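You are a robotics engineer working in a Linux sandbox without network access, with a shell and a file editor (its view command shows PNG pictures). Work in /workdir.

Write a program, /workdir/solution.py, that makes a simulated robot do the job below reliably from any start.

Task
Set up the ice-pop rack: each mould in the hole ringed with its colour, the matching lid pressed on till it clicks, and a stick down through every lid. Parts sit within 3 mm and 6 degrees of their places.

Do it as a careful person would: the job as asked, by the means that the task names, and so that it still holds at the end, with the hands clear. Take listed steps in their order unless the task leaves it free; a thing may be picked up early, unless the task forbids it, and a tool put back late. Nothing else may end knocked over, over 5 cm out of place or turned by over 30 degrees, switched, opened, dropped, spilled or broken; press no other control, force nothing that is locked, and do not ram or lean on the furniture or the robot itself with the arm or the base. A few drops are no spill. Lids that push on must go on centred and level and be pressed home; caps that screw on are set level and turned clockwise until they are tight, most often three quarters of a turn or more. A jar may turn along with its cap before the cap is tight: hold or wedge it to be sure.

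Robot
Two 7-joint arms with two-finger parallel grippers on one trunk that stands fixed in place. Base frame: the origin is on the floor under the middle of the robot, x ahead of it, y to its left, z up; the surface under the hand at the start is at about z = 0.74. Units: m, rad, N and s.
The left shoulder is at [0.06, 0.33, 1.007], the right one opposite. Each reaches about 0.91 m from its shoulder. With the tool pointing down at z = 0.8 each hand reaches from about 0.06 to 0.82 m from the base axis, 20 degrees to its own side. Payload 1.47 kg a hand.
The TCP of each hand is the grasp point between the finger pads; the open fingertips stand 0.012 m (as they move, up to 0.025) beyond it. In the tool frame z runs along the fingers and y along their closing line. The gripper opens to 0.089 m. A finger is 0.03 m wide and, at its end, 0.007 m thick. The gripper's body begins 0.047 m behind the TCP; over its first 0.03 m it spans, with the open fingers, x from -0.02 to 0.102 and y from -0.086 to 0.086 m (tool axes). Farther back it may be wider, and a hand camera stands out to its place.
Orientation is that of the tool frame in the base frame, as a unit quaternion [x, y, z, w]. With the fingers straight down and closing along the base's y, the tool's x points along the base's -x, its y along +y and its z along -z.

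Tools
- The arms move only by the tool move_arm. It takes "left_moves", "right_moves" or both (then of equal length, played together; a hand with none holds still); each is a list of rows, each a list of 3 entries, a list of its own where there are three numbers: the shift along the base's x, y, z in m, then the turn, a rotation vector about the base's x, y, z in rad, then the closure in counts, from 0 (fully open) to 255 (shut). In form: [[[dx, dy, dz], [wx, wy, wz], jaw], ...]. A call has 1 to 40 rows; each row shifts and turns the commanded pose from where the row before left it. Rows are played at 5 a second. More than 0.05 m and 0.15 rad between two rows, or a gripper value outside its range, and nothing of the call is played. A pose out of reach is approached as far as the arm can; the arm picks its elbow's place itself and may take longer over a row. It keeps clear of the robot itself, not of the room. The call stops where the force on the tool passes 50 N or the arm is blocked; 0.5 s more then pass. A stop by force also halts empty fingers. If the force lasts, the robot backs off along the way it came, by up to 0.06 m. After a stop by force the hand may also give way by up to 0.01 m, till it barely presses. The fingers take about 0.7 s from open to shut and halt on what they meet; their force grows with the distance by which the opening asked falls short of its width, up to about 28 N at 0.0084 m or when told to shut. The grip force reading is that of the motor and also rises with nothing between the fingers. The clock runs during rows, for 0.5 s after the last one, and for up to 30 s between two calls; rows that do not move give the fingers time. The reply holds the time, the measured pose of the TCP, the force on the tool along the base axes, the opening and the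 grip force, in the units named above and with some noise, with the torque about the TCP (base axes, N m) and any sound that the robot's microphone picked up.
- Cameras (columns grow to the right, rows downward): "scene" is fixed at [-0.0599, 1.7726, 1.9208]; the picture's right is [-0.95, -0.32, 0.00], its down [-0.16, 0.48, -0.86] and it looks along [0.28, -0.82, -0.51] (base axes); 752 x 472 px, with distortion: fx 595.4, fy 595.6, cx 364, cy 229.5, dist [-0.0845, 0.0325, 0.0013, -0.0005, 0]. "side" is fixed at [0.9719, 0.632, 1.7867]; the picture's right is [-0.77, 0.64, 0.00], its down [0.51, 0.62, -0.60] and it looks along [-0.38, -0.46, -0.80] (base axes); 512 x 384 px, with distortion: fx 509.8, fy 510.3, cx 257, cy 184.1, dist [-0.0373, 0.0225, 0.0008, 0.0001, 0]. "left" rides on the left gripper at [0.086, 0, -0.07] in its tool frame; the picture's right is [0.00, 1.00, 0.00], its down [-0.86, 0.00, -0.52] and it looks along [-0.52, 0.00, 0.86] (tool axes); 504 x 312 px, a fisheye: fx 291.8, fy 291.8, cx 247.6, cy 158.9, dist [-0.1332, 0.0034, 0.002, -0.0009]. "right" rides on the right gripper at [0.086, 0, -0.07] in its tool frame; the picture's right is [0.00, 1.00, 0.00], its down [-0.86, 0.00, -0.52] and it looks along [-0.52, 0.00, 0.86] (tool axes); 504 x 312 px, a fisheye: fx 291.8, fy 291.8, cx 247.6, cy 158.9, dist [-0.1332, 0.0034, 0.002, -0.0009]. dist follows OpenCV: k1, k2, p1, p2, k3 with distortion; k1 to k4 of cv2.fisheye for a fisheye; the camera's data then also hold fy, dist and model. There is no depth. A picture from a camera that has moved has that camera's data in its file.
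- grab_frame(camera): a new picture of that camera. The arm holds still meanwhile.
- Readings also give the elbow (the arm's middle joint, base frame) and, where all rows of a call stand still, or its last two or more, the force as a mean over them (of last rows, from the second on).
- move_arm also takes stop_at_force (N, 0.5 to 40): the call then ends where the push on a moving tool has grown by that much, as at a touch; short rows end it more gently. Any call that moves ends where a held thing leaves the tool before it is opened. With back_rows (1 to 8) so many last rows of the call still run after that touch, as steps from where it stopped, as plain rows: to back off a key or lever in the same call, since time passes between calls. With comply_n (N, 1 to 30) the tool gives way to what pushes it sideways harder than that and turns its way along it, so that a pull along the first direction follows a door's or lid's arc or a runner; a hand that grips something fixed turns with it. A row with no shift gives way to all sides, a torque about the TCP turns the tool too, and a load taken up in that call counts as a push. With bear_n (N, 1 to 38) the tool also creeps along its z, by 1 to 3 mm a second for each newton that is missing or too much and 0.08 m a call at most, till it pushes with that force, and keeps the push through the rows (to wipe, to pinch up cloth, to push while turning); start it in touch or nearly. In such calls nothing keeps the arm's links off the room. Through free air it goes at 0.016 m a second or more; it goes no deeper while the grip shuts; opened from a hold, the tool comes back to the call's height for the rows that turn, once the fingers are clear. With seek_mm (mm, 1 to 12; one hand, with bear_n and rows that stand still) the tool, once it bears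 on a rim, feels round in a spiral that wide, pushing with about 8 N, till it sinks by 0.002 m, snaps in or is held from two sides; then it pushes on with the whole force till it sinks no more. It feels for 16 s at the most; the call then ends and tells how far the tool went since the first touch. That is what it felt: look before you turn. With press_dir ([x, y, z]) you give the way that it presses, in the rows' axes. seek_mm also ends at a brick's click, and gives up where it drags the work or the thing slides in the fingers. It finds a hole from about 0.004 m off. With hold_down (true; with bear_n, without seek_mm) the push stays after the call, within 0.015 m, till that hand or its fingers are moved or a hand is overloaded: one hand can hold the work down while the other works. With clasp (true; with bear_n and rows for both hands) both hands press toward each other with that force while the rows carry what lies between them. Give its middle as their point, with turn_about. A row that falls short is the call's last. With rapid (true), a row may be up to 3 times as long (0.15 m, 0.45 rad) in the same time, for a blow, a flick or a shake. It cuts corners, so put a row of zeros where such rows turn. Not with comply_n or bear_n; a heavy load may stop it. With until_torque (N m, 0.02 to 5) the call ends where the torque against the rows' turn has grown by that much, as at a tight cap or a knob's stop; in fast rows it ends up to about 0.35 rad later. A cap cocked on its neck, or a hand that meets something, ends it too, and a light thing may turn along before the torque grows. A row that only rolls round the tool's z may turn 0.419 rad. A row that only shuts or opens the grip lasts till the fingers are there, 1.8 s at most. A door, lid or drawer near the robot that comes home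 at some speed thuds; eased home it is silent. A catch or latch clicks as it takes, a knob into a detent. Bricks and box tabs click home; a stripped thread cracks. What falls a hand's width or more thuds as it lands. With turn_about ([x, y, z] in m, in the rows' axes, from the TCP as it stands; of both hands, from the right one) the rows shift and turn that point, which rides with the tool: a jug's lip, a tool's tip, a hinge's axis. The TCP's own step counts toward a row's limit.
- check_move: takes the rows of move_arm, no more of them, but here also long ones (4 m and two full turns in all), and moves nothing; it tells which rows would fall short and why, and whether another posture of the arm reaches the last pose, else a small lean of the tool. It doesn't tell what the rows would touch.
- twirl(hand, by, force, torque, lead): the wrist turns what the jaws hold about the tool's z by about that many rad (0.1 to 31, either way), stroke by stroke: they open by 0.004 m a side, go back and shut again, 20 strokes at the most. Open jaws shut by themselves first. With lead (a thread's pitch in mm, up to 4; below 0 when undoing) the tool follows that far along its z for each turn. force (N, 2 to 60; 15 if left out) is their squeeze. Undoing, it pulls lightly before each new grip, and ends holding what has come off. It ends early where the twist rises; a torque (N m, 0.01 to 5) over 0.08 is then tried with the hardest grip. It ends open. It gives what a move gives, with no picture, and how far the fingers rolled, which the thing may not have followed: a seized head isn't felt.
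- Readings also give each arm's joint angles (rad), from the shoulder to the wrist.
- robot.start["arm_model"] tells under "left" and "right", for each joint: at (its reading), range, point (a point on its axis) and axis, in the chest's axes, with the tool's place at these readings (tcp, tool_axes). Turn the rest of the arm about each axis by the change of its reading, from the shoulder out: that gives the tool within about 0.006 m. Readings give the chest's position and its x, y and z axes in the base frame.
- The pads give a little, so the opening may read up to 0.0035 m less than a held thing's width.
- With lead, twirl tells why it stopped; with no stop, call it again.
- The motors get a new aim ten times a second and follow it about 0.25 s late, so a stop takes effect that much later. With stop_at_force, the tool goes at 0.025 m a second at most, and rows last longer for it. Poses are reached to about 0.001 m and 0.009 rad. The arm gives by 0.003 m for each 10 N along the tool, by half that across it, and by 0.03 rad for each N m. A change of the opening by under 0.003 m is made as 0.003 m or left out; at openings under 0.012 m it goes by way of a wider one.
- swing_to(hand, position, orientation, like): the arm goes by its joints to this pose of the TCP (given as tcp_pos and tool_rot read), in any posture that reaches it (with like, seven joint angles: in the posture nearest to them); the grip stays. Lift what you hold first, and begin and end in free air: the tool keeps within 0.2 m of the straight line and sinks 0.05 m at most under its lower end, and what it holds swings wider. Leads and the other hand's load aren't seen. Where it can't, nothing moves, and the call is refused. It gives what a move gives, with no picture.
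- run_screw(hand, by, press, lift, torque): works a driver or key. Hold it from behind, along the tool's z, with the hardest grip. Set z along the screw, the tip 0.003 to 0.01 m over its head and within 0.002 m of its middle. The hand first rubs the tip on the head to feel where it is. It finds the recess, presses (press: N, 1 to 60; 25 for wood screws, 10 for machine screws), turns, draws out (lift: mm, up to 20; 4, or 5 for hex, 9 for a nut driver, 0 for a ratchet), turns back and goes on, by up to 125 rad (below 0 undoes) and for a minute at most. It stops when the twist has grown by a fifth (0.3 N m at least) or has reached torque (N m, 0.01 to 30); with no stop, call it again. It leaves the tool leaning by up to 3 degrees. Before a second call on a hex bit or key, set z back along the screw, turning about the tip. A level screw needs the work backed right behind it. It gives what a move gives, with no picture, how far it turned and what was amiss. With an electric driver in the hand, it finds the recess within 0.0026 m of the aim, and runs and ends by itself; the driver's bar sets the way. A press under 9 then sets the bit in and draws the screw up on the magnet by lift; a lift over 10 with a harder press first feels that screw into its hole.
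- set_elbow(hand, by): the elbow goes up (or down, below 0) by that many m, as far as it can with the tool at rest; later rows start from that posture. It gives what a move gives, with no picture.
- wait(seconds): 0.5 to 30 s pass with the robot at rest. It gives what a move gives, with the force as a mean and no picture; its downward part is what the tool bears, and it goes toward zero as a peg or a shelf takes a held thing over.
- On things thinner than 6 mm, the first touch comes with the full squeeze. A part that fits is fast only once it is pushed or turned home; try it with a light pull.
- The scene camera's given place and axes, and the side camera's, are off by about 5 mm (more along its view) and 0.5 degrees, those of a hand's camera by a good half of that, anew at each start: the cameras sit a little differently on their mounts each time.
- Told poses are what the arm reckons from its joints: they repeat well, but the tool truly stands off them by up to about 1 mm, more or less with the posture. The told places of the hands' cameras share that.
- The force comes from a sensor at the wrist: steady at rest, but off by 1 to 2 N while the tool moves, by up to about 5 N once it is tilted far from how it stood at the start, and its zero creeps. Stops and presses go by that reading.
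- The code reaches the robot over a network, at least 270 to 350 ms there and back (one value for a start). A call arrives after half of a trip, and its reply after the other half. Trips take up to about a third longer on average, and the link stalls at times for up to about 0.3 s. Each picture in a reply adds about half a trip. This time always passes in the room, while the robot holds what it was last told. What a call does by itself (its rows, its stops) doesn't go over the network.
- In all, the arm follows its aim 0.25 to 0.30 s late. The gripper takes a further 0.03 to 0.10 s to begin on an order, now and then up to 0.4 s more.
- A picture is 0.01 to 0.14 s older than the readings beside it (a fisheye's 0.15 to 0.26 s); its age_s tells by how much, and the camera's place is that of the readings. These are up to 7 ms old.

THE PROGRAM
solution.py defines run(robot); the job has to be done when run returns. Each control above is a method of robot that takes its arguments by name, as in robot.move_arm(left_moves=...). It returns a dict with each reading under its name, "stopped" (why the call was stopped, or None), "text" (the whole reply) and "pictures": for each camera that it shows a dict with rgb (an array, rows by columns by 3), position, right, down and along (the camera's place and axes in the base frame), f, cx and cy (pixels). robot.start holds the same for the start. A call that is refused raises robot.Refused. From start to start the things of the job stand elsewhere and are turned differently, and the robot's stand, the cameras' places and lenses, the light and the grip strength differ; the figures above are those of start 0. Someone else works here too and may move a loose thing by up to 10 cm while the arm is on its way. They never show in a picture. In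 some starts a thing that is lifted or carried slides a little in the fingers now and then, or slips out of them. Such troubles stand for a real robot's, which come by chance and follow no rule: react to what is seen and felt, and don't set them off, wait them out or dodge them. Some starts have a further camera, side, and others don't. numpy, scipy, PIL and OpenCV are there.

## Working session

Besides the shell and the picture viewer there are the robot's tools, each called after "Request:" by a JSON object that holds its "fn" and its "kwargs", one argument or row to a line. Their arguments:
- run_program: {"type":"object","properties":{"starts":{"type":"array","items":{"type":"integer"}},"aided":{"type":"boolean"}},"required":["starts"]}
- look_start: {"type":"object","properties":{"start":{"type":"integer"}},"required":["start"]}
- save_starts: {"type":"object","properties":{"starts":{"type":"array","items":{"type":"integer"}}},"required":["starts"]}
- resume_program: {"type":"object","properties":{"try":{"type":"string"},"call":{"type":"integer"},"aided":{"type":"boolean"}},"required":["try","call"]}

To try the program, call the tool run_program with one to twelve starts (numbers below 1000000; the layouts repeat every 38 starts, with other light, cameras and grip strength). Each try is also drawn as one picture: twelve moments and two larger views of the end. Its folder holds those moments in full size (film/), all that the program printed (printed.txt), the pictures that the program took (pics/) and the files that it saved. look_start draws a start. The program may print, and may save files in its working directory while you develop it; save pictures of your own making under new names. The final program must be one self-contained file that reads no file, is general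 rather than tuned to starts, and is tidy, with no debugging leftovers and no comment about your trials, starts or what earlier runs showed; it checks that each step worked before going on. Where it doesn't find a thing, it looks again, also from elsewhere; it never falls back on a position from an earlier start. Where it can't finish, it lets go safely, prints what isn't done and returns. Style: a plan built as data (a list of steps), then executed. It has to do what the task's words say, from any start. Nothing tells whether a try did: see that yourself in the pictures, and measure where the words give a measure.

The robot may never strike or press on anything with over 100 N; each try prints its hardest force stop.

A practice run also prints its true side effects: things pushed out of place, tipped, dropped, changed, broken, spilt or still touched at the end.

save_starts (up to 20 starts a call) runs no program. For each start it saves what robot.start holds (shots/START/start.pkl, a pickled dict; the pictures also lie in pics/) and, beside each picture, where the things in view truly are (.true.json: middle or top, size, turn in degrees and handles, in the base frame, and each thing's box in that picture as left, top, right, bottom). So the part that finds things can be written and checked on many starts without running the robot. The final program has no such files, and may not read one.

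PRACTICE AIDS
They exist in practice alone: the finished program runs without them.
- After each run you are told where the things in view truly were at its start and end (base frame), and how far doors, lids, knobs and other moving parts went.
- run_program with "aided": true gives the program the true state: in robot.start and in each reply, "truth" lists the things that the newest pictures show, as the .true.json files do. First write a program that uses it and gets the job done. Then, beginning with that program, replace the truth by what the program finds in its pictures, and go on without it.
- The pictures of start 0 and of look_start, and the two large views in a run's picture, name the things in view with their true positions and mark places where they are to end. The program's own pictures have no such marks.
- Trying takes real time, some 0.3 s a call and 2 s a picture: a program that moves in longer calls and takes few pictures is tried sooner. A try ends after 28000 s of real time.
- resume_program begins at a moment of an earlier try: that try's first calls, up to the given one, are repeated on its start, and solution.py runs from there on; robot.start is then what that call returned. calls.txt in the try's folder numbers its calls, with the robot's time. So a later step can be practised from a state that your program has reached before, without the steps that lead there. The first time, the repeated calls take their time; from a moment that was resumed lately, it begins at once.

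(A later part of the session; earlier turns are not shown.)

```bash
cd /workdir; ls; wc -l src/*.py final.py solution.py; cat build.sh; cat devtail.py
```

```text
__pycache__
build.sh
cam.py
dev.py
devtail.py
e.py
ed.py
final.py
lib.py
o1.txt
o2.txt
old
pics
runs
shots
solution.py
src
start0
sum.sh
surv.py
t1.py
t10.py
t11.py
t12.py
t13.py
t14.py
t15.py
t16.py
t17.py
t18.py
t18b.py
t2.py
t3.py
t4.py
t5.py
t6.py
t7.py
t8.py
t9.py
truth.py
up.py
v
xlib.py
    21 src/00_head.py
   186 src/10_geom.py
   198 src/15_arm.py
   132 src/20_models.py
   117 src/30_view.py
   154 src/35_fit.py
   152 src/38_search.py
   179 src/50_scene.py
   196 src/60_plan.py
   399 src/70_job.py
  1734 final.py
  1827 solution.py
  5295 total
#!/bin/bash
cd /workdir; cat src/[0-8]*.py > final.py
if [ "$1" = final ]; then cp final.py solution.py; else cat final.py devtail.py $1 > solution.py; fi
python -m pyflakes final.py 2>/dev/null; python -m py_compile solution.py; wc -l final.py


# ================================================================= development only
import pickle, time, traceback, sys
np.set_printoptions(suppress=True, linewidth=200, precision=1)
LOG = []
def log(*a): LOG.append(' '.join(str(x) for x in a))
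class Proxy:
    def __init__(s, robot):
        s.r, s.start, s.Refused, s.rec, s.n, s.truth, s.t = robot, robot.start, robot.Refused, [], 0, robot.start.get('truth'), 0
    def __getattr__(s, name):
        def call(**kw):
            s.n += 1
            try: r = getattr(s.r, name)(**kw)
            except s.Refused as e:
                log(f'  #{s.n} {name} REFUSED {e}'); s.rec.append((name, kw, str(e))); raise
            c = dict(r)
            if c.get('pictures'): c['pictures'] = {k: {a: b for a, b in v.items() if a != 'rgb'} for k, v in c['pictures'].items()}
            s.rec.append((name, kw, c))
            if name == 'grab_frame': s.truth = r.get('truth') or s.truth; log(f'  #{s.n} look {kw["camera"]} pic{sum(x[0]=="grab_frame" for x in s.rec)}')
            elif name == 'check_move': log(f'  #{s.n} check', r['text'][:200])
            else:
                h = kw.get('hand') or ('left' if 'left_moves' in kw else 'right'); s.t = r['t']
                o = {k: v for k, v in kw.items() if not k.endswith('moves') and k not in ('hand', 'press_dir')}
                log(f"  #{s.n} t{r['t']} {name[:4]} {h[0]} n{len(kw.get(h+'_moves', []))} {o or ''} p{np.array(r[h+'_tcp_pos'])*1000} F{r[h+'_force']} w{r[h+'_gripper_width']*1000:.1f} q7 {np.degrees(r[h+'_joint angles'][6]):.0f} el{r[h+'_elbow'][2]:.2f}",
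                    'STOP ' + r['stopped'] if r['stopped'] else '', 'HEARD ' + str(r['heard']) if 'heard' in r else '',
                    [l[:160] for l in r['text'].split('\n') if not l.startswith(('left', 'right', 'chest', 't:', 'truth', 'stopped', 'heard'))] or '')
            return r
        return call
def versus(thing):
    T = [t for t in (PROXY.truth or []) if t['name'].endswith(thing.kind) and (thing.kind in ('stick', 'rack') or t['name'].startswith(thing.colour))]
    if not T or thing.pose is None: return ''
    t = min(T, key=lambda t: norm(thing.middle - t['centre']))
    return f"| err {(thing.middle - t['centre'])*1000} yaw {np.degrees(wrap(yaw_of(thing.pose) - np.radians(t['yaw']), np.pi)):.1f} truetilt {t['tilt']}"
def where(thing):
    return 'nowhere' if thing.pose is None else f"{thing.middle*1000} yaw {np.degrees(yaw_of(thing.pose)):.1f} lean {np.degrees(lean_of(thing.pose)):.1f}"
DEPTH = [0]
def hook(owner, name, before=None, after=None, quiet=False):
    inner = owner[name] if isinstance(owner, dict) else getattr(owner, name, None)
    if inner is None: return
    def outer(*a, **k):
        memo = before(*a, **k) if before and not DEPTH[0] else None
        DEPTH[0] += quiet
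        try: r = inner(*a, **k)
        finally: DEPTH[0] -= quiet
        if after and not DEPTH[0]: after(r, memo, *a, **k)
        return r
    owner.__setitem__(name, outer) if isinstance(owner, dict) else setattr(owner, name, outer)
def _refined(r, memo, views, thing, others, *a, **k):
    log(f'    refine {thing} {r:.2f} (e {edge_support(views, thing, others):.2f}) {where(thing)} moved {(thing.middle-memo)*1000}', versus(thing))
    if 'SHOW' in globals(): SHOW(views, thing, others)
hook(globals(), 'refine', lambda views, thing, *a, **k: thing.middle, _refined)
def _searched(r, memo, views, thing, *a, **k):
    keep, thing.pose = thing.pose, r[1]; log(f'    search {thing} {r[0]:.2f} {where(thing)}', versus(thing)); thing.pose = keep
hook(globals(), 'search', None, _searched, True)
hook(Scene, 'track', lambda s, holder, views: holder.middle, lambda r, m, s, holder, views: log(f'    track {holder} {r} e {edge_support(views, holder, s.things()):.2f} moved {(holder.middle-m)*1000}', versus(holder)))
def _route(route):
    a, b = route.start @ inverse(route.hold), route.goal @ inverse(route.hold)
    L = lambda t: '%+.0f' % (np.degrees(np.arccos(-t[2, 2].clip(-1, 1))) * (1 if t[2, 0] < 0 else -1))
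    return f"by {route.arm.side} lean {L(a)}>{L(b)} w {route.grip.width}{' skim' if route.grip.skims else ''} cost {route.cost:.1f} to {route.colour or 'table @%.0f' % np.degrees(lean_of(route.goal))}"
hook(Job, 'pick', lambda s, route: log(f'PICK {route.part} {where(route.part)} {_route(route)}'))
hook(Job, 'put', lambda s, route: log(f'PUT {route.part}'))
hook(Job, 'set_down', lambda s, route, pose: log(f'SETDOWN {route.part}'))
hook(Job, 'check_load', lambda s, arm, views: arm.load.pose, lambda r, m, s, arm, views: log(f'    load {arm.load} slid {norm(carry(arm.load.pose, arm.load.shape.corners) - carry(m, arm.load.shape.corners)).max()*1000:.1f} {where(arm.load)}', versus(arm.load)))
hook(Crew, 'survey', lambda s: log('SURVEY'), lambda r, m, s: log('SURVEYED missing', [str(p) for p in s.scene.parts if p.pose is None], 'seated', len(s.scene.seated), 'cpu %.0f' % time.process_time()))
hook(Crew, 'post_watch', lambda s, arm: log('WATCH'))
hook(Crew, 'hunt', lambda s, part, views: log(f'HUNT {part}'))
SETBACKS, MAX_SETBACKS = [0], 7
def _setback(s, *a):
    log('!! SETBACK', *a); SETBACKS[0] += 1
    if SETBACKS[0] > MAX_SETBACKS: raise RuntimeError('dev: too many setbacks')
Setback.__init__ = _setback
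_run, _print = run, print
def print(*a): log('PRINT', *a); _print(*a)
def run(robot):
    global PROXY
    PROXY = Proxy(robot); t0 = time.process_time()
    try: _run(PROXY)
    except Exception: log(traceback.format_exc()); _print(traceback.format_exc()[-400:])
    finally:
        log('cpu', time.process_time() - t0)
        if 'REPLAY' not in globals():
            open('log.txt', 'w').write('\n'.join(LOG) + '\n')
            pickle.dump((robot.start, PROXY.rec), open('rec.pkl', 'wb'))
STATES = {}
def _state(s, kind, colour):
    sc = s.scene; things = [sc.rack, *sc.stands, *sc.parts]
    STATES[(kind, colour)] = dict(n=PROXY.n, poses=[None if t.pose is None else t.pose.copy() for t in things], room=sc.room.astype(np.float32),
        seated=[(things.index(p), c) for p, c in sc.seated.items()], arms=[(a.mount, a.gains, a.parked, a.jaw) for a in sc.arms], model=PROXY.start['arm_model'])
    if 'REPLAY' not in globals(): pickle.dump(STATES, open('states.pkl', 'wb'))
hook(Job, 'fit', _state)
hook(globals(), 'shows_stick', None, lambda r, m, view, place: log('    shows_stick', r))
hook(Crew, 'look_into', lambda s, place: log('LOOKINTO'))
```

```bash
cd /workdir; cat src/00_head.py src/10_geom.py src/15_arm.py
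```

```text
"""Sets up the ice-pop rack: moulds into their holes, lids pressed on, a stick through every lid.

Everything is found with the two hand cameras, by fitting solid models of the parts to the pictures.
"""
import contextlib
import functools
import itertools

import cv2
import numpy as np
from scipy import ndimage
from scipy.optimize import linear_sum_assignment
from scipy.spatial import ConvexHull
from scipy.spatial.distance import cdist
from scipy.spatial.transform import Rotation


class Setback(Exception):
    """A step did not go as meant; the scene has to be looked at again."""


# ----------------------------------------------------------------- geometry

UP = np.array([0.0, 0.0, 1.0])


def rigid(turn=(0, 0, 0), shift=(0, 0, 0)):
    """A 4 x 4 pose from a rotation vector and a shift."""
    pose = np.eye(4)
    pose[:3, :3] = cv2.Rodrigues(np.array(turn, float))[0]
    pose[:3, 3] = shift
    return pose


def level(x, y, z, yaw=0.0):
    return rigid((0, 0, yaw), (x, y, z))


def shifted(pose, shift):
    return rigid(shift=shift) @ pose


def raised(pose, height):
    return shifted(pose, UP * height)


def twisted(pose, twist, centre):
    """The pose turned about the centre by twist[:3], then shifted by twist[3:]."""
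    return rigid(twist[:3], centre + twist[3:]) @ shifted(pose, -centre)


def inverse(pose):
    back = np.eye(4)
    back[:3, :3] = pose[:3, :3].T
    back[:3, 3] = -pose[:3, 3] @ pose[:3, :3]
    return back


def carry(pose, points):
    return np.asarray(points, float) @ pose[:3, :3].T + pose[:3, 3]


def turn_of(matrix):
    return Rotation.from_matrix(matrix[:3, :3]).as_rotvec()


def yaw_of(pose):
    return np.arctan2(pose[1, 0], pose[0, 0])


def lean_of(pose):
    return np.arccos(np.clip(pose[2, 2], -1, 1))


def wrap(angle, period=2 * np.pi):
    return (angle + period / 2) % period - period / 2


def norm(vectors):
    return np.linalg.norm(vectors, axis=-1)


def dot(a, b):
    return np.sum(a * b, axis=-1)


def unit(vectors):
    return vectors / (norm(vectors)[..., None] + 1e-12)


def box(xs, ys, zs):
    return np.array(list(itertools.product(xs, ys, zs)), float)


class Shape:
    """A solid made of turned profiles and convex blocks, with its sharp edges (built in mm)."""

    def __init__(self, contour_only=False):
        self.contour_only = contour_only
        self.bands = np.zeros((0, 4))
        self.blocks = []
        self.points = np.zeros((0, 3))
        self.tangents = np.zeros((0, 3))
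        self.corners = np.zeros((0, 3))

    def middle(self):
        return (self.corners.min(0) + self.corners.max(0)) / 2

    def radius(self):
        return norm(self.corners - self.middle).max()

    def lathe(self, profile):
        profile = np.array(profile, float) / 1000
        self.bands = np.vstack([self.bands, np.hstack([profile[:-1], profile[1:]])])
        angles = np.linspace(0, 2 * np.pi, 16, endpoint=False)
        for r, z in profile:
            ring = np.c_[r * np.cos(angles), r * np.sin(angles), np.full(16, z)]
            self.corners = np.vstack([self.corners, ring])
        return self

    def block(self, corners):
        corners = np.array(corners, float) / 1000
        self.blocks.append(np.unique(ConvexHull(corners).equations.round(7), axis=0))
        self.corners = np.vstack([self.corners, corners])
        return self

    def circle(self, r, z, centre=(0, 0), count=48):
        angles = np.linspace(0, 2 * np.pi, count, endpoint=False)
        cos, sin = np.cos(angles), np.sin(angles)
        points = np.c_[centre[0] + r * cos, centre[1] + r * sin, np.full(count, z)]
        return self._edges(points, np.c_[-sin, cos, 0 * cos])

    def line(self, a, b, count):
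        a, b = np.array(a, float), np.array(b, float)
        parts = (np.arange(count) + 1.0) / (count + 1)
        return self._edges(a + parts[:, None] * (b - a), np.tile(unit(b - a), (count, 1)))

    def rectangle(self, xs, ys, z, counts):
        for y in ys:
            self.line((xs[0], y, z), (xs[1], y, z), counts[0])
        for x in xs:
            self.line((x, ys[0], z), (x, ys[1], z), counts[1])
        return self

    def _edges(self, points, tangents):
        self.points = np.vstack([self.points, points / 1000])
        self.tangents = np.vstack([self.tangents, tangents])
        return self

    def outline(self, eye):
        """The sharp edges, and the lines where the turned walls curve out of the eye's sight."""
        points, tangents = [self.points], [self.tangents]
        far, bearing = np.hypot(eye[0], eye[1]), np.arctan2(eye[1], eye[0])
        for r0, z0, r1, z1 in self.bands[self.bands[:, 3] - self.bands[:, 1] > 0.008]:
            cos = (r0 + (r1 - r0) / (z1 - z0) * (eye[2] - z0)) / (far + 1e-9)
            if abs(cos) < 0.95:
                parts = np.linspace(0.1, 0.9, int((z1 - z0) / 0.004) + 2)[:, None]
                for angle in bearing + np.arccos(cos) * np.array([-1, 1]):
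                    a = np.array([r0 * np.cos(angle), r0 * np.sin(angle), z0])
                    b = np.array([r1 * np.cos(angle), r1 * np.sin(angle), z1])
                    points.append(a + parts * (b - a))
                    tangents.append(np.tile(unit(b - a), (len(parts), 1)))
        return np.vstack(points), np.vstack(tangents)

    def hit(self, eye, rays):
        """How far along each ray the solid is first met, in ray lengths (inf for a miss)."""
        first = np.full(len(rays), np.inf)
        to_middle = self.middle - eye
        near = (rays @ to_middle) ** 2 > (to_middle @ to_middle - self.radius ** 2) * dot(rays, rays)
        if not near.any():
            return first
        rays, found = rays[near], first[near]
        with np.errstate(all="ignore"):
            for r0, z0, r1, z1 in self.bands:
                if z0 == z1:
                    t = (z0 - eye[2]) / rays[:, 2]
                    r = norm(eye[:2] + t[:, None] * rays[:, :2])
                    found = np.where((t > 0) & ((r - r0) * (r - r1) <= 0), np.minimum(found, t), found)
                    continue
                slope = (r1 - r0) / (z1 - z0)
                r_eye, r_ray = r0 + slope * (eye[2] - z0), slope * rays[:, 2]
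                a = rays[:, 0] ** 2 + rays[:, 1] ** 2 - r_ray ** 2
                b = rays[:, :2] @ eye[:2] - r_eye * r_ray
                root = np.sqrt(b * b - a * (eye[:2] @ eye[:2] - r_eye ** 2))
                for t in ((-b - root) / a, (-b + root) / a):
                    z = eye[2] + t * rays[:, 2]
                    found = np.where((t > 0) & ((z - z0) * (z - z1) <= 0), np.minimum(found, t), found)
            for planes in self.blocks:
                speed = rays @ planes[:, :3].T + 1e-15
                t = -(planes[:, :3] @ eye + planes[:, 3]) / speed
                enter = np.where(speed < 0, t, -np.inf).max(1)
                leave = np.where(speed > 0, t, np.inf).min(1)
                found = np.where((enter > 0) & (enter < leave), np.minimum(found, enter), found)
        first[near] = found
        return first


def first_hit(solids, eye, rays):
    """The nearest of several (shape, pose) pairs along each ray from the eye."""
    first = np.full(len(rays), np.inf)
    for shape, pose in solids:
        first = np.minimum(first, shape.hit((eye - pose[:3, 3]) @ pose[:3, :3], rays @ pose[:3, :3]))
    return first


# ----------------------------------------------------------------- arms

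UPPER_ARM, FOREARM, FOREARM_BEND = 0.2977, 0.3512, np.radians(12.75)
WRIST_OFFSET, TOOL_LENGTH = 0.076, 0.2465
MAX_STRETCH = 0.640
ROLL_RANGE = np.radians([35, 325])
OPENINGS = [0.0, 0.004, 0.026, 0.051, 0.061, 0.068, 0.0888]
JAW_COUNTS = [255, 245, 180, 110, 80, 60, 0]
TIP_LENGTHS = [0.025, 0.025, 0.025, 0.0227, 0.0211, 0.0196, 0.0125]
OPEN, SHUT = OPENINGS[-1], OPENINGS[0]


def tip_length(opening):
    """How far the fingertips stand beyond the TCP."""
    return np.interp(opening, OPENINGS, TIP_LENGTHS)


def tool_pose(point, yaw, tilt=0.0):
    """The tool pointing down; a positive tilt swings the fingers away from the camera's side."""
    return level(*point, yaw) @ rigid((0, np.pi - tilt, 0))


def lean_and_yaw(pose):
    """Splits a tool's orientation into a yaw about the vertical and the lean that follows it."""
    axis = np.cross(-UP, pose[:3, 2])
    lean = unit(axis) * np.arctan2(norm(axis), -pose[2, 2])
    return lean, yaw_of(rigid(-lean) @ pose) + np.pi


class Arm:
    def __init__(self, robot, side):
        start = robot.start
        self.robot, self.side, self.other = robot, side, None
        self.sign = 1 if side == "left" else -1
        self.shoulder = np.add(start["chest position"], start["arm_model"][side]["point"][0])
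        self.jaw, self.parked, self.heard, self.misses = OPEN, False, "", []
        self.load, self.hold, self.grasp = None, None, 0.0
        self.read(start)
        self.mount = inverse(self.pose) @ camera_pose(start["pictures"][side])
        self.gains = colour_gains(start["pictures"][side])

    def read(self, reply):
        side = self.side
        self.pose = rigid(Rotation.from_quat(reply[side + "_tool_rot"]).as_rotvec(), reply[side + "_tcp_pos"])
        self.opening = reply[side + "_gripper_width"]
        self.fingers = finger_shape(round(self.opening * 1000))
        self.roll = np.pi + self.sign * reply[side + "_joint angles"][6]
        self.elbow = np.array(reply[side + "_elbow"])
        self.heard += str(reply.get("heard", ""))
        if self.load:
            self.load.pose = self.pose @ self.hold

    def posture(self, poses):
        """With the elbow up: the stretch from shoulder to wrist, the last joint's roll, the elbow's place,
        and whether the wrist bends the usual way."""
        along = poses[..., :3, 2]
        flange = forearm = poses[..., :3, 3] - TOOL_LENGTH * along - self.shoulder
        for _ in range(3):
            out = unit(forearm - dot(forearm, along)[..., None] * along)
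            wrist = flange - WRIST_OFFSET * out
            stretch, way = norm(wrist), unit(wrist)
            up = unit(UP - way[..., 2:] * way)
            cos = (FOREARM ** 2 + stretch ** 2 - UPPER_ARM ** 2) / (2 * FOREARM * stretch)
            drop = np.arccos(np.clip(cos, -1, 1))[..., None]
            forearm = way * np.cos(drop + FOREARM_BEND) - up * np.sin(drop + FOREARM_BEND)
        roll = np.arctan2(dot(out, -poses[..., :3, 1]), dot(out, -poses[..., :3, 0])) % (2 * np.pi)
        elbow = self.shoulder + wrist - FOREARM * (way * np.cos(drop) - up * np.sin(drop))
        bend = along - dot(along, forearm)[..., None] * forearm
        return stretch, roll, elbow, (norm(bend) > 0.25) & (bend[..., 2] < 0.1 * norm(bend))

    def reaches(self, poses):
        stretch, roll, _, usual = self.posture(poses)
        return usual & (stretch < MAX_STRETCH) & (stretch > 0.27) & (roll > ROLL_RANGE[0]) & (roll < ROLL_RANGE[1])

    def bearing(self, point):
        return np.arctan2(point[1] - self.shoulder[1], point[0] - self.shoulder[0])

    def drawn_in(self, pose):
        """The pose, moved level toward the shoulder as far as it takes to be within reach."""
        for _ in range(4):
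            excess = self.posture(pose)[0] - MAX_STRETCH
            if excess > 0:
                pose = shifted(pose, excess * unit((self.shoulder - pose[:3, 3]) * (1, 1, 0)))
        return pose

    def path(self, waypoints, stride=0.04):
        """Poses a row apart through the waypoints, turning the way that the last joint allows."""
        def coordinates(pose, roll):
            lean, yaw = lean_and_yaw(pose)
            return np.r_[pose[:3, 3], lean, roll + wrap(yaw - self.bearing(pose[:3, 3]) - roll)]

        poses, here = [], coordinates(self.pose, self.roll)
        for waypoint in waypoints:
            there = coordinates(waypoint, self.posture(waypoint)[1])
            swing = self.bearing(there) - self.bearing(here) + there[6] - here[6]
            turn = np.hypot(swing, norm(there[3:6] - here[3:6]))
            count = int(max(norm(there[:3] - here[:3]) / stride, turn / 0.12)) + 1
            for part in np.arange(1, count + 1) / count:
                c = here + part * (there - here)
                pose = tool_pose(c[:3], c[6] + self.bearing(c))
                pose[:3, :3] = rigid(c[3:6])[:3, :3] @ pose[:3, :3]
                poses.append(self.drawn_in(pose))
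            here = there
        return poses

    def call(self, tool, **arguments):
        """Uses one of the robot's tools and reads the reply; tells why the call was stopped, if it was."""
        try:
            reply = getattr(self.robot, tool)(**arguments)
        except self.robot.Refused as refusal:
            raise Setback(f"{tool} was refused: {refusal}") from refusal
        self.read(reply)
        if self.load and self.opening < self.grasp / 2:
            lost, self.load = self.load, None
            lost.pose = None
            raise Setback(f"the {lost} slipped out of the fingers")
        return reply["stopped"] or ""

    def steps(self, poses):
        """The shift and the turn that lead to each of the poses from the one before."""
        return [(b[:3, 3] - a[:3, 3], turn_of(b @ inverse(a))) for a, b in zip([self.pose] + poses, poses)]

    def can_go(self, pose):
        """Whether the arm gets to the pose without meeting its limits or the other arm."""
        rows = [[shift.tolist(), turn.tolist(), 0] for shift, turn in self.steps(self.path([pose])[::-3][::-1])]
        with contextlib.suppress(self.robot.Refused):
            return "fall short" not in self.robot.check_move(**{self.side + "_moves": rows})["text"]
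        return False

    def play(self, poses, hold=1, **options):
        """Sends the poses as rows, and some rows that stand still."""
        counts = int(round(np.interp(self.jaw, OPENINGS, JAW_COUNTS)))
        rows = []
        for shift, turn in self.steps(poses):
            count = int(max(norm(shift) / 0.049, norm(turn) / 0.147)) + 1
            rows += [[(shift / count).tolist(), (turn / count).tolist(), counts]] * count
        rows += [[[0, 0, 0], [0, 0, 0], counts]] * hold
        for first in range(0, len(rows), 40):
            stopped = self.call("move_arm", **{self.side + "_moves": rows[first:first + 40]}, **options)
            if stopped:
                return stopped
        return ""

    def is_at(self, pose, tolerance):
        return norm((pose - self.pose)[:3, 3]) < tolerance and norm(turn_of(pose @ inverse(self.pose))) < 15 * tolerance

    def go(self, *waypoints, stride=0.04):
        """Goes through the waypoints, and makes sure that it has come to the last."""
        end = self.drawn_in(waypoints[-1])
        for _ in range(3):
            if self.is_at(end, 0.002):
                return
            stopped = self.play(self.path(waypoints, stride), hold=2)
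            if stopped and "left the tool" not in stopped:
                raise Setback(stopped)
            if not stopped:
                waypoints = waypoints[-1:]
        if not self.is_at(end, 0.006):
            raise Setback(f"the {self.side} arm does not get there")

    def raise_elbow(self):
        sag = self.posture(self.pose)[2][2] - self.elbow[2]
        if sag > 0.02:
            with contextlib.suppress(self.robot.Refused):
                self.read(self.robot.set_elbow(hand=self.side, by=float(sag + 0.01)))

    def settle(self, target):
        """Goes to a pose nearby and takes out what error is left, in damped steps since the joints overshoot."""
        self.go(target, stride=0.015)
        for _ in range(2):
            if not self.is_at(target, 0.0006):
                self.play([shifted(target, 0.35 * (self.pose - target)[:3, 3])], hold=2)

    def feel(self, target, force=4.0, stride=0.005):
        """Moves slowly toward the target and stops at a touch; gives the distance that is left."""
        stopped = self.play(self.path([target], stride), stop_at_force=force)
        if stopped and "force" not in stopped:
            raise Setback(stopped)
        return norm((target - self.pose)[:3, 3])

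    def descend(self, target, by_touch):
        if by_touch and self.feel(target, 6.0) > 0.01:
            raise Setback(f"the {self.side} hand met something on its way down")
        self.go(target, stride=0.03)

    def set_jaw(self, opening):
        self.jaw = opening
        self.play([], hold=3)

    def seek(self):
        """Bears down lightly and feels round in a spiral till the held part sinks."""
        self.play([], hold=8, bear_n=10, press_dir=[0, 0, -1], seek_mm=4)

    @property
    def clicked(self):
        return "snap" in self.heard or "click" in self.heard
```

```bash
cd /workdir; cat src/20_models.py src/30_view.py src/35_fit.py
```

```text
# ----------------------------------------------------------------- the things of the job

TABLE = 0.74
RACK_HEIGHT = 0.06
HOLES = {"green": (0.08, 0.04), "yellow": (0.0, 0.04), "red": (-0.08, 0.04),
         "orange": (0.08, -0.04), "white": (0.0, -0.04), "purple": (-0.08, -0.04)}
SLOTS = (-0.034, 0.0, 0.034)


def rack_shape():
    shape = Shape().block(box((-123, 123), (-92, 80), (0, 60)))
    for x, y in np.array(list(HOLES.values())) * 1000:
        shape.circle(31, 60, (x, y), 24).circle(22.3, 60, (x, y), 16)
        shape.rectangle((x - 22.1, x + 22.1), (y - 46.2, y - 33.6), 60, (3, 1))
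    return shape


def mould_shape():
    shape = Shape().lathe([(0, 0), (16.8, 0), (22.1, 50), (26, 50), (26, 53), (23.3, 53), (23.3, 74),
                           (21.7, 74), (21.7, 53), (15.8, 3), (0, 3)])
    for r, z in (16.8, 0), (26, 50), (26, 53), (23.3, 74), (21.7, 74), (15.8, 3):
        shape.circle(r, z, count=36)
    return shape


def lid_shape():
    shape = Shape().lathe([(24, 0), (26.5, 0), (26.5, 11), (26, 12), (17.7, 12), (17.7, 10), (24, 10), (24, 0)])
    shape.block(np.vstack([box((-19, 19), (-5.6, 5.6), (10, 12)), box((-9.6, 9.6), (-5.6, 5.6), (19,))]))
    shape.circle(26.5, 0).circle(26, 12).circle(17.7, 12, count=36)
    shape.rectangle((-9.6, 9.6), (-5.6, 5.6), 19, (5, 2)).rectangle((-7.6, 7.6), (-3.6, 3.6), 19, (3, 1))
    for y in -5.6, 5.6:
        shape.line((-17, y, 10), (17, y, 10), 8)
        for sign in -1, 1:
            shape.line((sign * 19, y, 12), (sign * 9.6, y, 19), 2)
    return shape


def stick_shape():
    arc = [(5 * np.cos(angle), 5 * np.sin(angle)) for angle in np.linspace(0, np.pi, 7)]
    rim = [(x, 109 + z) for x, z in arc] + [(-x, 5 - z) for x, z in arc]
    shape = Shape(contour_only=True).block([(x, y, z) for x, z in rim for y in (-1, 1)])
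    for (x0, z0), (x1, z1) in zip(rim, rim[1:] + rim[:1]):
        count = 1 if abs(z1 - z0) < 10 else 16
        for y in -1, 1:
            shape.line((x0, y, z0), (x1, y, z1), count)
        shape.line((x0, -1, z0), (x0, 1, z0), 1)
    return shape


def stand_shape():
    shape = Shape().block(box((-68.7, 68.7), (-20.1, 20.1), (0, 9.3))).block(box((-51, 51), (-11, 11), (9.3, 44.4)))
    shape.rectangle((-68.7, 68.7), (-20.1, 20.1), 0, (12, 5)).rectangle((-68.7, 68.7), (-20.1, 20.1), 9.3, (12, 5))
    shape.rectangle((-51, 51), (-11, 11), 44.4, (10, 4))
    for x, y in itertools.product((-51, 51), (-11, 11)):
        shape.line((x, y, 9.3), (x, y, 44.4), 4)
    return shape


@functools.cache
def finger_shape(opening_mm):
    """Both fingers with their links, a little larger than they are."""
    shape, half, tip = Shape(), opening_mm / 2, tip_length(opening_mm / 1000) * 1000
    for sign in -1, 1:
        for width, thickness, front, back in (16, 8.5, 1, -45), (16, 15, -7, -45), (20, 45, -36, -80):
            shape.block(box((-width, width), (sign * (half - 0.5), sign * (half + thickness)), (tip + front, tip + back)))
    return shape


SHAPES = {"rack": rack_shape(), "mould": mould_shape(), "lid": lid_shape(), "stick": stick_shape(),
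          "stand": stand_shape()}

# How a part can lie on the table: the lean of its axis and its spin about that axis, in degrees.
RESTS = {"mould": [(0, 0), (79.6, 0), (180, 0)], "lid": [(0, 0), (90, 0), (180, 0)], "stick": [(90, 90), (90, 0)]}


def rest_pose(kind, lean, spin):
    """The part with its lowest point on the table and its middle over the origin, leaning about y."""
    shape = SHAPES[kind]
    pose = rigid((0, np.radians(lean), 0)) @ level(*-shape.middle, np.radians(spin))
    return shifted(pose, UP * (TABLE - carry(pose, shape.corners)[:, 2].min()))


def upended(shape, pose):
    return pose @ rigid((0, np.pi, 0), 2 * shape.middle * UP)


class Thing:
    def __init__(self, kind, colour, pose=None):
        self.kind, self.colour, self.pose = kind, colour, pose
        self.shape, self.tries = SHAPES[kind], 0

    def __str__(self):
        return f"{self.colour} {self.kind}"

    @property
    def middle(self):
        return carry(self.pose, self.shape.middle)

    @property
    def heights(self):
        """Its lowest and its highest point."""
        heights = carry(self.pose, self.shape.corners)[:, 2]
        return heights.min(), heights.max()

    def apart(self, pose):
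        """How far its corners are at most from where they would be at the pose."""
        return norm(carry(self.pose, self.shape.corners) - carry(pose, self.shape.corners)).max()

    def pierces(self, holder):
        """Whether the thing would lie partly inside the wood of a stand or the body of the rack."""
        points = carry(inverse(holder.pose) @ self.pose, self.shape.points)
        inside = np.any([(points @ planes[:, :3].T + planes[:, 3] < -0.002).all(1) for planes in holder.shape.blocks], 0)
        for hole in HOLES.values() if holder.kind == "rack" else ():
            inside &= norm(points[:, :2] - hole) > 0.028
        return inside.mean() > 0.1

    def distance(self, points):
        """From the points to an upright cylinder or box that holds the thing and all that is under it."""
        corners = carry(self.pose, self.shape.corners)
        if self.kind in ("mould", "lid") and abs(self.pose[2, 2]) > 0.95:
            radius = norm(corners[:, :2] - self.middle[:2]).max()
            sideways = norm(points[..., :2] - self.middle[:2]) - radius
        else:
            heading = self.pose[:2, 0] if abs(self.pose[2, 2]) > 0.95 else self.pose[:2, 2]
            axes = level(0, 0, 0, np.arctan2(heading[1], heading[0]))[:2, :2]
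            flat, span = points[..., :2] @ axes, corners[:, :2] @ axes
            beyond = np.maximum(span.min(0) - flat, flat - span.max(0))
            sideways = norm(np.maximum(beyond, 0)) + np.minimum(beyond.max(-1), 0)
        above = points[..., 2] - corners[:, 2].max()
        return np.hypot(np.maximum(sideways, 0), np.maximum(above, 0)) + np.minimum(np.maximum(sideways, above), 0)


# ----------------------------------------------------------------- pictures

# Hue from and to (degrees), least and greatest saturation, least brightness.
COLOURS = {"red": (-25, 8, 0.22, 1, 0.04), "orange": (8, 27, 0.35, 1, 0.06), "yellow": (37, 66, 0.42, 1, 0.06),
           "green": (90, 165, 0.22, 1, 0.03), "purple": (258, 325, 0.2, 1, 0.03), "white": (0, 360, 0, 0.17, 0.18),
           "wood": (27, 46, 0.17, 0.66, 0.15), "table": (200, 230, 0.2, 1, 0.08)}
TABLE_TINT = np.array([0.76, 1.0, 1.33])
FIELD_OF_VIEW = 1.03


def camera_pose(picture):
    axes = np.array([picture["right"], picture["down"], picture["along"]]).T
    return rigid(Rotation.from_matrix(axes).as_rotvec(), picture["position"])


def colour_gains(picture):
    """The gains that take a camera's colour cast out, judged by the blue of the table."""
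    rgb = cv2.GaussianBlur(picture["rgb"].astype(np.float32), (0, 0), 1.0)
    hue, saturation, value = cv2.cvtColor(rgb / 255, cv2.COLOR_RGB2HSV).transpose(2, 0, 1)
    blue = rgb[(hue > 190) & (hue < 240) & (saturation > 0.12) & (value > 0.2)]
    if len(blue) < 3000:
        return np.ones(3, np.float32)
    return np.clip(TABLE_TINT / np.median(blue / blue[:, 1:2], axis=0), 0.8, 1.25).astype(np.float32)


class View:
    """One picture of a hand's fisheye camera, with the poses of both hands."""

    def __init__(self, picture, arm):
        self.arm, self.tool = arm, arm.pose
        self.fingers, self.other_hand = arm.fingers, (arm.other.fingers, arm.other.pose)
        self.focal = np.array([picture["f"], picture["fy"]])
        self.centre = np.array([picture["cx"], picture["cy"]])
        self.angles = np.linspace(0, np.pi / 2, 600)
        self.radii = self.angles * np.polyval(np.r_[picture["dist"][::-1], 1], self.angles ** 2)
        self.radii = np.maximum.accumulate(self.radii)
        self.image = cv2.GaussianBlur(picture["rgb"].astype(np.float32), (0, 0), 0.6)
        self.size = np.array(self.image.shape[1::-1])
        self.hsv = cv2.cvtColor(cv2.GaussianBlur(self.image, (0, 0), 0.7) * arm.gains / 255, cv2.COLOR_RGB2HSV)
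        self.masks = {}

    @property
    def camera(self):
        return self.tool @ self.arm.mount

    @property
    def eye(self):
        return self.camera[:3, 3]

    def project(self, points):
        local = carry(inverse(self.camera), points)
        radius = np.interp(np.arctan2(norm(local[..., :2]), local[..., 2]), self.angles, self.radii)
        return self.centre + self.focal * unit(local[..., :2]) * radius[..., None]

    def rays(self, pixels):
        flat = (pixels - self.centre) / self.focal
        angle = np.interp(norm(flat), self.radii, self.angles)[..., None]
        return np.concatenate([unit(flat) * np.sin(angle), np.cos(angle)], -1) @ self.camera[:3, :3].T

    def on_plane(self, pixels, height):
        rays = self.rays(pixels)
        return self.eye + rays * (height - self.eye[2]) / np.minimum(rays[..., 2:], -1e-3)

    def inside(self, pixels, border=0):
        rim = np.interp(FIELD_OF_VIEW, self.angles, self.radii) - border / self.focal[0]
        return (((pixels >= border) & (pixels <= self.size - 1 - border)).all(-1)
                & (norm((pixels - self.centre) / self.focal) < rim))

    def depth(self, things, rays):
        """How far along each ray the first of the things, or a finger, is met."""
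        solids = [(thing.shape, thing.pose) for thing in things] + [(self.fingers, self.tool), self.other_hand]
        return first_hit(solids, self.eye, rays)

    def sees(self, points, things):
        """Which of the points lie in the picture with nothing in front of them."""
        rays = points - self.eye
        return self.inside(self.project(points), 3) & (self.depth(things, rays) > 1 - 0.0015 / norm(rays))

    def silhouette(self, shape, pose):
        return cv2.convexHull(self.project(carry(pose, shape.corners)).astype(np.float32))[:, 0]

    def depth_map(self, things):
        """For each pixel, how far away the things or the fingers are; zero beyond the lens's rim."""
        pixels = np.dstack(np.meshgrid(np.arange(1, self.size[0], 3), np.arange(1, self.size[1], 3))).astype(float)
        depth = self.depth(things, self.rays(pixels.reshape(-1, 2))).reshape(pixels.shape[:2])
        return cv2.resize(np.where(self.inside(pixels), depth, 0), tuple(self.size), interpolation=cv2.INTER_NEAREST)

    def usable(self):
        """The pixels that show the room."""
        return np.isinf(self.depth_map([]))

    def streaks(self):
        """Thin lines that are lighter and warmer than their surroundings, as a stick is even where blur hides its hue."""
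        red, blue = self.image[..., 0], self.image[..., 2]
        disc = cv2.getStructuringElement(cv2.MORPH_ELLIPSE, (7, 7))
        lighter, warmer = (cv2.morphologyEx(channel, cv2.MORPH_TOPHAT, disc) for channel in (red, red - blue))
        return (lighter > 0.25 * red) & (warmer > 0.15 * red) & (self.hsv[..., 1] < 0.35) & (self.hsv[..., 2] > 0.15)

    def mask(self, colour):
        if colour not in self.masks:
            low, high, pale, deep, dark = COLOURS[colour]
            hue, saturation, value = self.hsv.transpose(2, 0, 1)
            mask = ((hue - low) % 360 <= high - low) & (saturation >= pale) & (saturation <= deep) & (value > dark)
            self.masks[colour] = (mask | self.streaks() if colour == "wood" else mask) & self.usable
        return self.masks[colour]

    def sample(self, lines):
        """The colours along lines of pixels."""
        return cv2.remap(self.image, lines.astype(np.float32), None, cv2.INTER_CUBIC, borderMode=cv2.BORDER_REPLICATE)

    def lookup(self, picture, pixels):
        """The picture's values at the pixels, and zero outside it."""
        column, row = np.moveaxis(np.clip(np.round(pixels), 0, self.size - 1).astype(int), -1, 0)
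        return picture[row, column] * self.inside(pixels)


# ----------------------------------------------------------------- fitting models to edges

# How far a pose may be off: a column for each way that it can turn (rows 0 to 2) or shift (rows 3 to 5).
RESTING = np.diag([0.001, 0.001, 0.1, 0.003, 0.003, 0.0003])
LOOSE = np.diag([0.1, 0.1, 0.1, 0.003, 0.003, 0.003])
SLIGHT = np.diag([0.002, 0.002, 0.008, 0.0015, 0.0015, 0.0007])
MOUNT_SPREAD = np.diag([0.006, 0.006, 0.006, 0.003, 0.003, 0.005])
POSTURE_SPREAD = 0.0005
FAINT_EDGE = 3.5


class Edges:
    """A thing's visible edge points in one view, with the picture's contrast along a short line across each."""

    STEP = 0.25

    def __init__(self, view, thing, others, reach):
        pose, shape = thing.pose, thing.shape
        points, tangents = shape.outline(carry(inverse(pose), view.eye))
        points, tangents = carry(pose, points), tangents @ pose[:3, :3].T
        pixels = view.project(points)
        normals = unit(view.project(points + 1e-4 * tangents) - pixels)[:, ::-1] * (-1, 1)
        seen = view.sees(points, [thing] + [other for other in others if other is not thing])
        if shape.contour_only:
            sides = [first_hit([(shape, pose)], view.eye, view.rays(pixels + side * normals)) for side in (-0.1, 0.1)]
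            seen &= np.isinf(sides[0] + sides[1])
        self.view, self.thing, self.reach, self.count = view, thing, reach, int(seen.sum())
        self.points, self.pixels, self.normals = points[seen], pixels[seen], normals[seen]
        moved = view.project(self.points[:, None] + 1e-4 * np.eye(3)) - self.pixels[:, None]
        self.slopes = dot(moved, self.normals[:, None]) / 1e-4
        steps = np.arange(-reach - 1, reach + 1.01, self.STEP)
        self.offsets, self.contrast = steps[2:-2], np.zeros((self.count, len(steps) - 4))
        if self.count:
            colours = view.sample(self.pixels[:, None] + steps[:, None] * self.normals[:, None])
            self.contrast = norm(colours[:, 4:] - colours[:, :-4])

    def motion(self, centre):
        """How many pixels each point moves across its edge for a twist about the centre."""
        return np.hstack([np.cross(self.points - centre, self.slopes), self.slopes])

    def matches(self):
        """For each point, the offset of the likeliest edge in the picture, and whether there is one."""
        before, here, after = self.contrast[:, :-2], self.contrast[:, 1:-1], self.contrast[:, 2:]
        peak = (here >= before) & (here > after) & (here > FAINT_EDGE)
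        merit = peak * np.sqrt(here) / (1 + (self.offsets[1:-1] / self.reach) ** 2)
        best = np.arange(self.count), merit.argmax(1)
        between = (before - after)[best] / np.minimum((before - 2 * here + after)[best], -1e-6) / 2
        return self.offsets[1:-1][best[1]] + self.STEP * between, peak[best]

    def merit(self, twists):
        """How much contrast the points would lie on after each of the twists."""
        moved = self.motion(self.thing.middle) @ twists.T
        index = np.clip(np.round((moved - self.offsets[0]) / self.STEP).astype(int), 0, len(self.offsets) - 1)
        contrast = np.take_along_axis(self.contrast, index, axis=1)
        return np.sum(contrast / (contrast + 15), axis=0)


def facing(views, thing):
    """The views whose field takes in some of the thing."""
    return [view for view in views if view.inside(view.project(carry(thing.pose, thing.shape.corners))).any()]


def snap(views, thing, others, spread, reach=10):
    """Jumps to the best of many poses drawn from the spread; gives the mean contrast that its edges lie on."""
    sets = [Edges(view, thing, others, reach) for view in facing(views, thing)]
    draws = np.random.default_rng(0).standard_normal((3, 500, 6)) @ spread.T
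    best, merit = np.zeros(6), 0.0
    for draw, scale in zip(draws, (1.0, 0.5, 0.2)):
        twists = np.vstack([best, best + scale * draw])
        merits = sum((edges.merit(twists) for edges in sets), np.zeros(len(twists)))
        best, merit = twists[merits.argmax()], merits.max()
    thing.pose = twisted(thing.pose, best, thing.middle)
    return merit / (sum(edges.count for edges in sets) + 10)


def adjust(views, spreads, others, reaches=(3, 2, 1.5, 1.5), arms=()):
    """Moves things (the keys of spreads) till their edges lie on those in the views; likewise the arms' cameras."""
    columns = {key: slice(6 * i, 6 * i + 6) for i, key in enumerate([*spreads, *arms, *(views if arms else [])])}
    total = np.zeros(6 * len(columns))
    for reach in reaches:
        rows, offsets = [np.zeros((0, len(total)))], [np.zeros(0)]
        for thing, spread in spreads.items():
            for view in facing(views, thing):
                edges = Edges(view, thing, others, reach)
                offset, found = edges.matches()
                row = np.zeros((edges.count, len(total)))
                row[:, columns[thing]] = edges.motion(thing.middle) @ spread
                if arms:
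                    axes = np.kron(np.eye(2), view.camera[:3, :3])
                    row[:, columns[view.arm]] = -edges.motion(view.eye) @ axes @ MOUNT_SPREAD
                    row[:, columns[view]][:, 3:] = -edges.slopes * POSTURE_SPREAD
                rows.append(row[found])
                offsets.append(offset[found])
        rows, offsets, step = np.vstack(rows), np.concatenate(offsets), np.zeros(len(total))
        for softness in reach, reach / 2, reach / 4, reach / 4:
            weighted = rows.T / (1 + ((offsets - rows @ step) / softness) ** 2)
            step = np.linalg.solve(weighted @ rows + np.eye(len(total)), weighted @ offsets - total)
        total += step
        for thing, spread in spreads.items():
            thing.pose = twisted(thing.pose, spread @ step[columns[thing]], thing.middle)
        for arm in arms:
            arm.mount = arm.mount @ rigid(*np.split(MOUNT_SPREAD @ step[columns[arm]], 2))
        for view in views if arms else []:
            view.tool = shifted(view.tool, POSTURE_SPREAD * step[columns[view]][3:])


def edge_support(views, thing, others, unseen=0.0):
    """The share of the thing's visible edge points that the pictures bear out; tends to unseen if few are visible."""
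    hits, count = 20 * unseen, 10 + 10 * unseen
    for view in facing(views, thing):
        edges = Edges(view, thing, others, 2)
        offset, found = edges.matches()
        hits += np.sum(found & (abs(offset) < 1))
        count += edges.count
    return hits / count


def colour_support(views, thing, others):
    """The share of the thing's visible surface that has its colour, less the share of its surroundings that has."""
    tally = np.zeros((2, 2))
    others = [other for other in others if other is not thing]
    for view in facing(views, thing):
        outline = view.silhouette(thing.shape, thing.pose)
        low, high = np.maximum(outline.min(0) - 6, 0), np.minimum(outline.max(0) + 6, view.size - 1)
        step = max(1.0, np.sqrt(cv2.contourArea(outline) / 300))
        pixels = np.dstack(np.meshgrid(*map(np.arange, low, high, (step, step)))).reshape(-1, 2)
        pixels = pixels[view.lookup(view.usable, pixels)]
        rays = view.rays(pixels)
        own, cover = first_hit([(thing.shape, thing.pose)], view.eye, rays), view.depth(others, rays)
        gap = -np.array([cv2.pointPolygonTest(outline, tuple(pixel), True) for pixel in pixels])
        coloured = view.lookup(view.mask(thing.colour), pixels)
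        for row, chosen in zip(tally, (own < cover, (gap > 2) & (gap < 6) & np.isinf(cover))):
            row += coloured[chosen].sum(), chosen.sum()
    shares = tally[:, 0] / (tally[:, 1] + 15)
    return shares[0] - 0.7 * shares[1]


def support(views, thing, others):
    """How well the views bear out the thing at its pose (0 to 1)."""
    return edge_support(views, thing, others) * max(colour_support(views, thing, others), 0)


def shows_stick(view, place):
    """Whether a stick stands out of a lid there: a band that is even in itself and differs from both its sides."""
    across = unit(np.cross(place[:3, 3] - view.eye, UP))
    line, shares = carry(place, np.outer(np.linspace(0.085, 0.107, 12), UP)), []
    for offset in np.linspace(-0.003, 0.003, 7):
        left, band, right = (view.sample(view.project(line + (offset + side) * across)[None])[0]
                             for side in (-0.0065, 0, 0.0065))
        tone = np.median(band, axis=0)
        shares.append(np.mean(np.minimum(norm(left - tone), norm(right - tone)) > 2 * norm(band - tone) + 10))
    return max(shares) > 0.65
```

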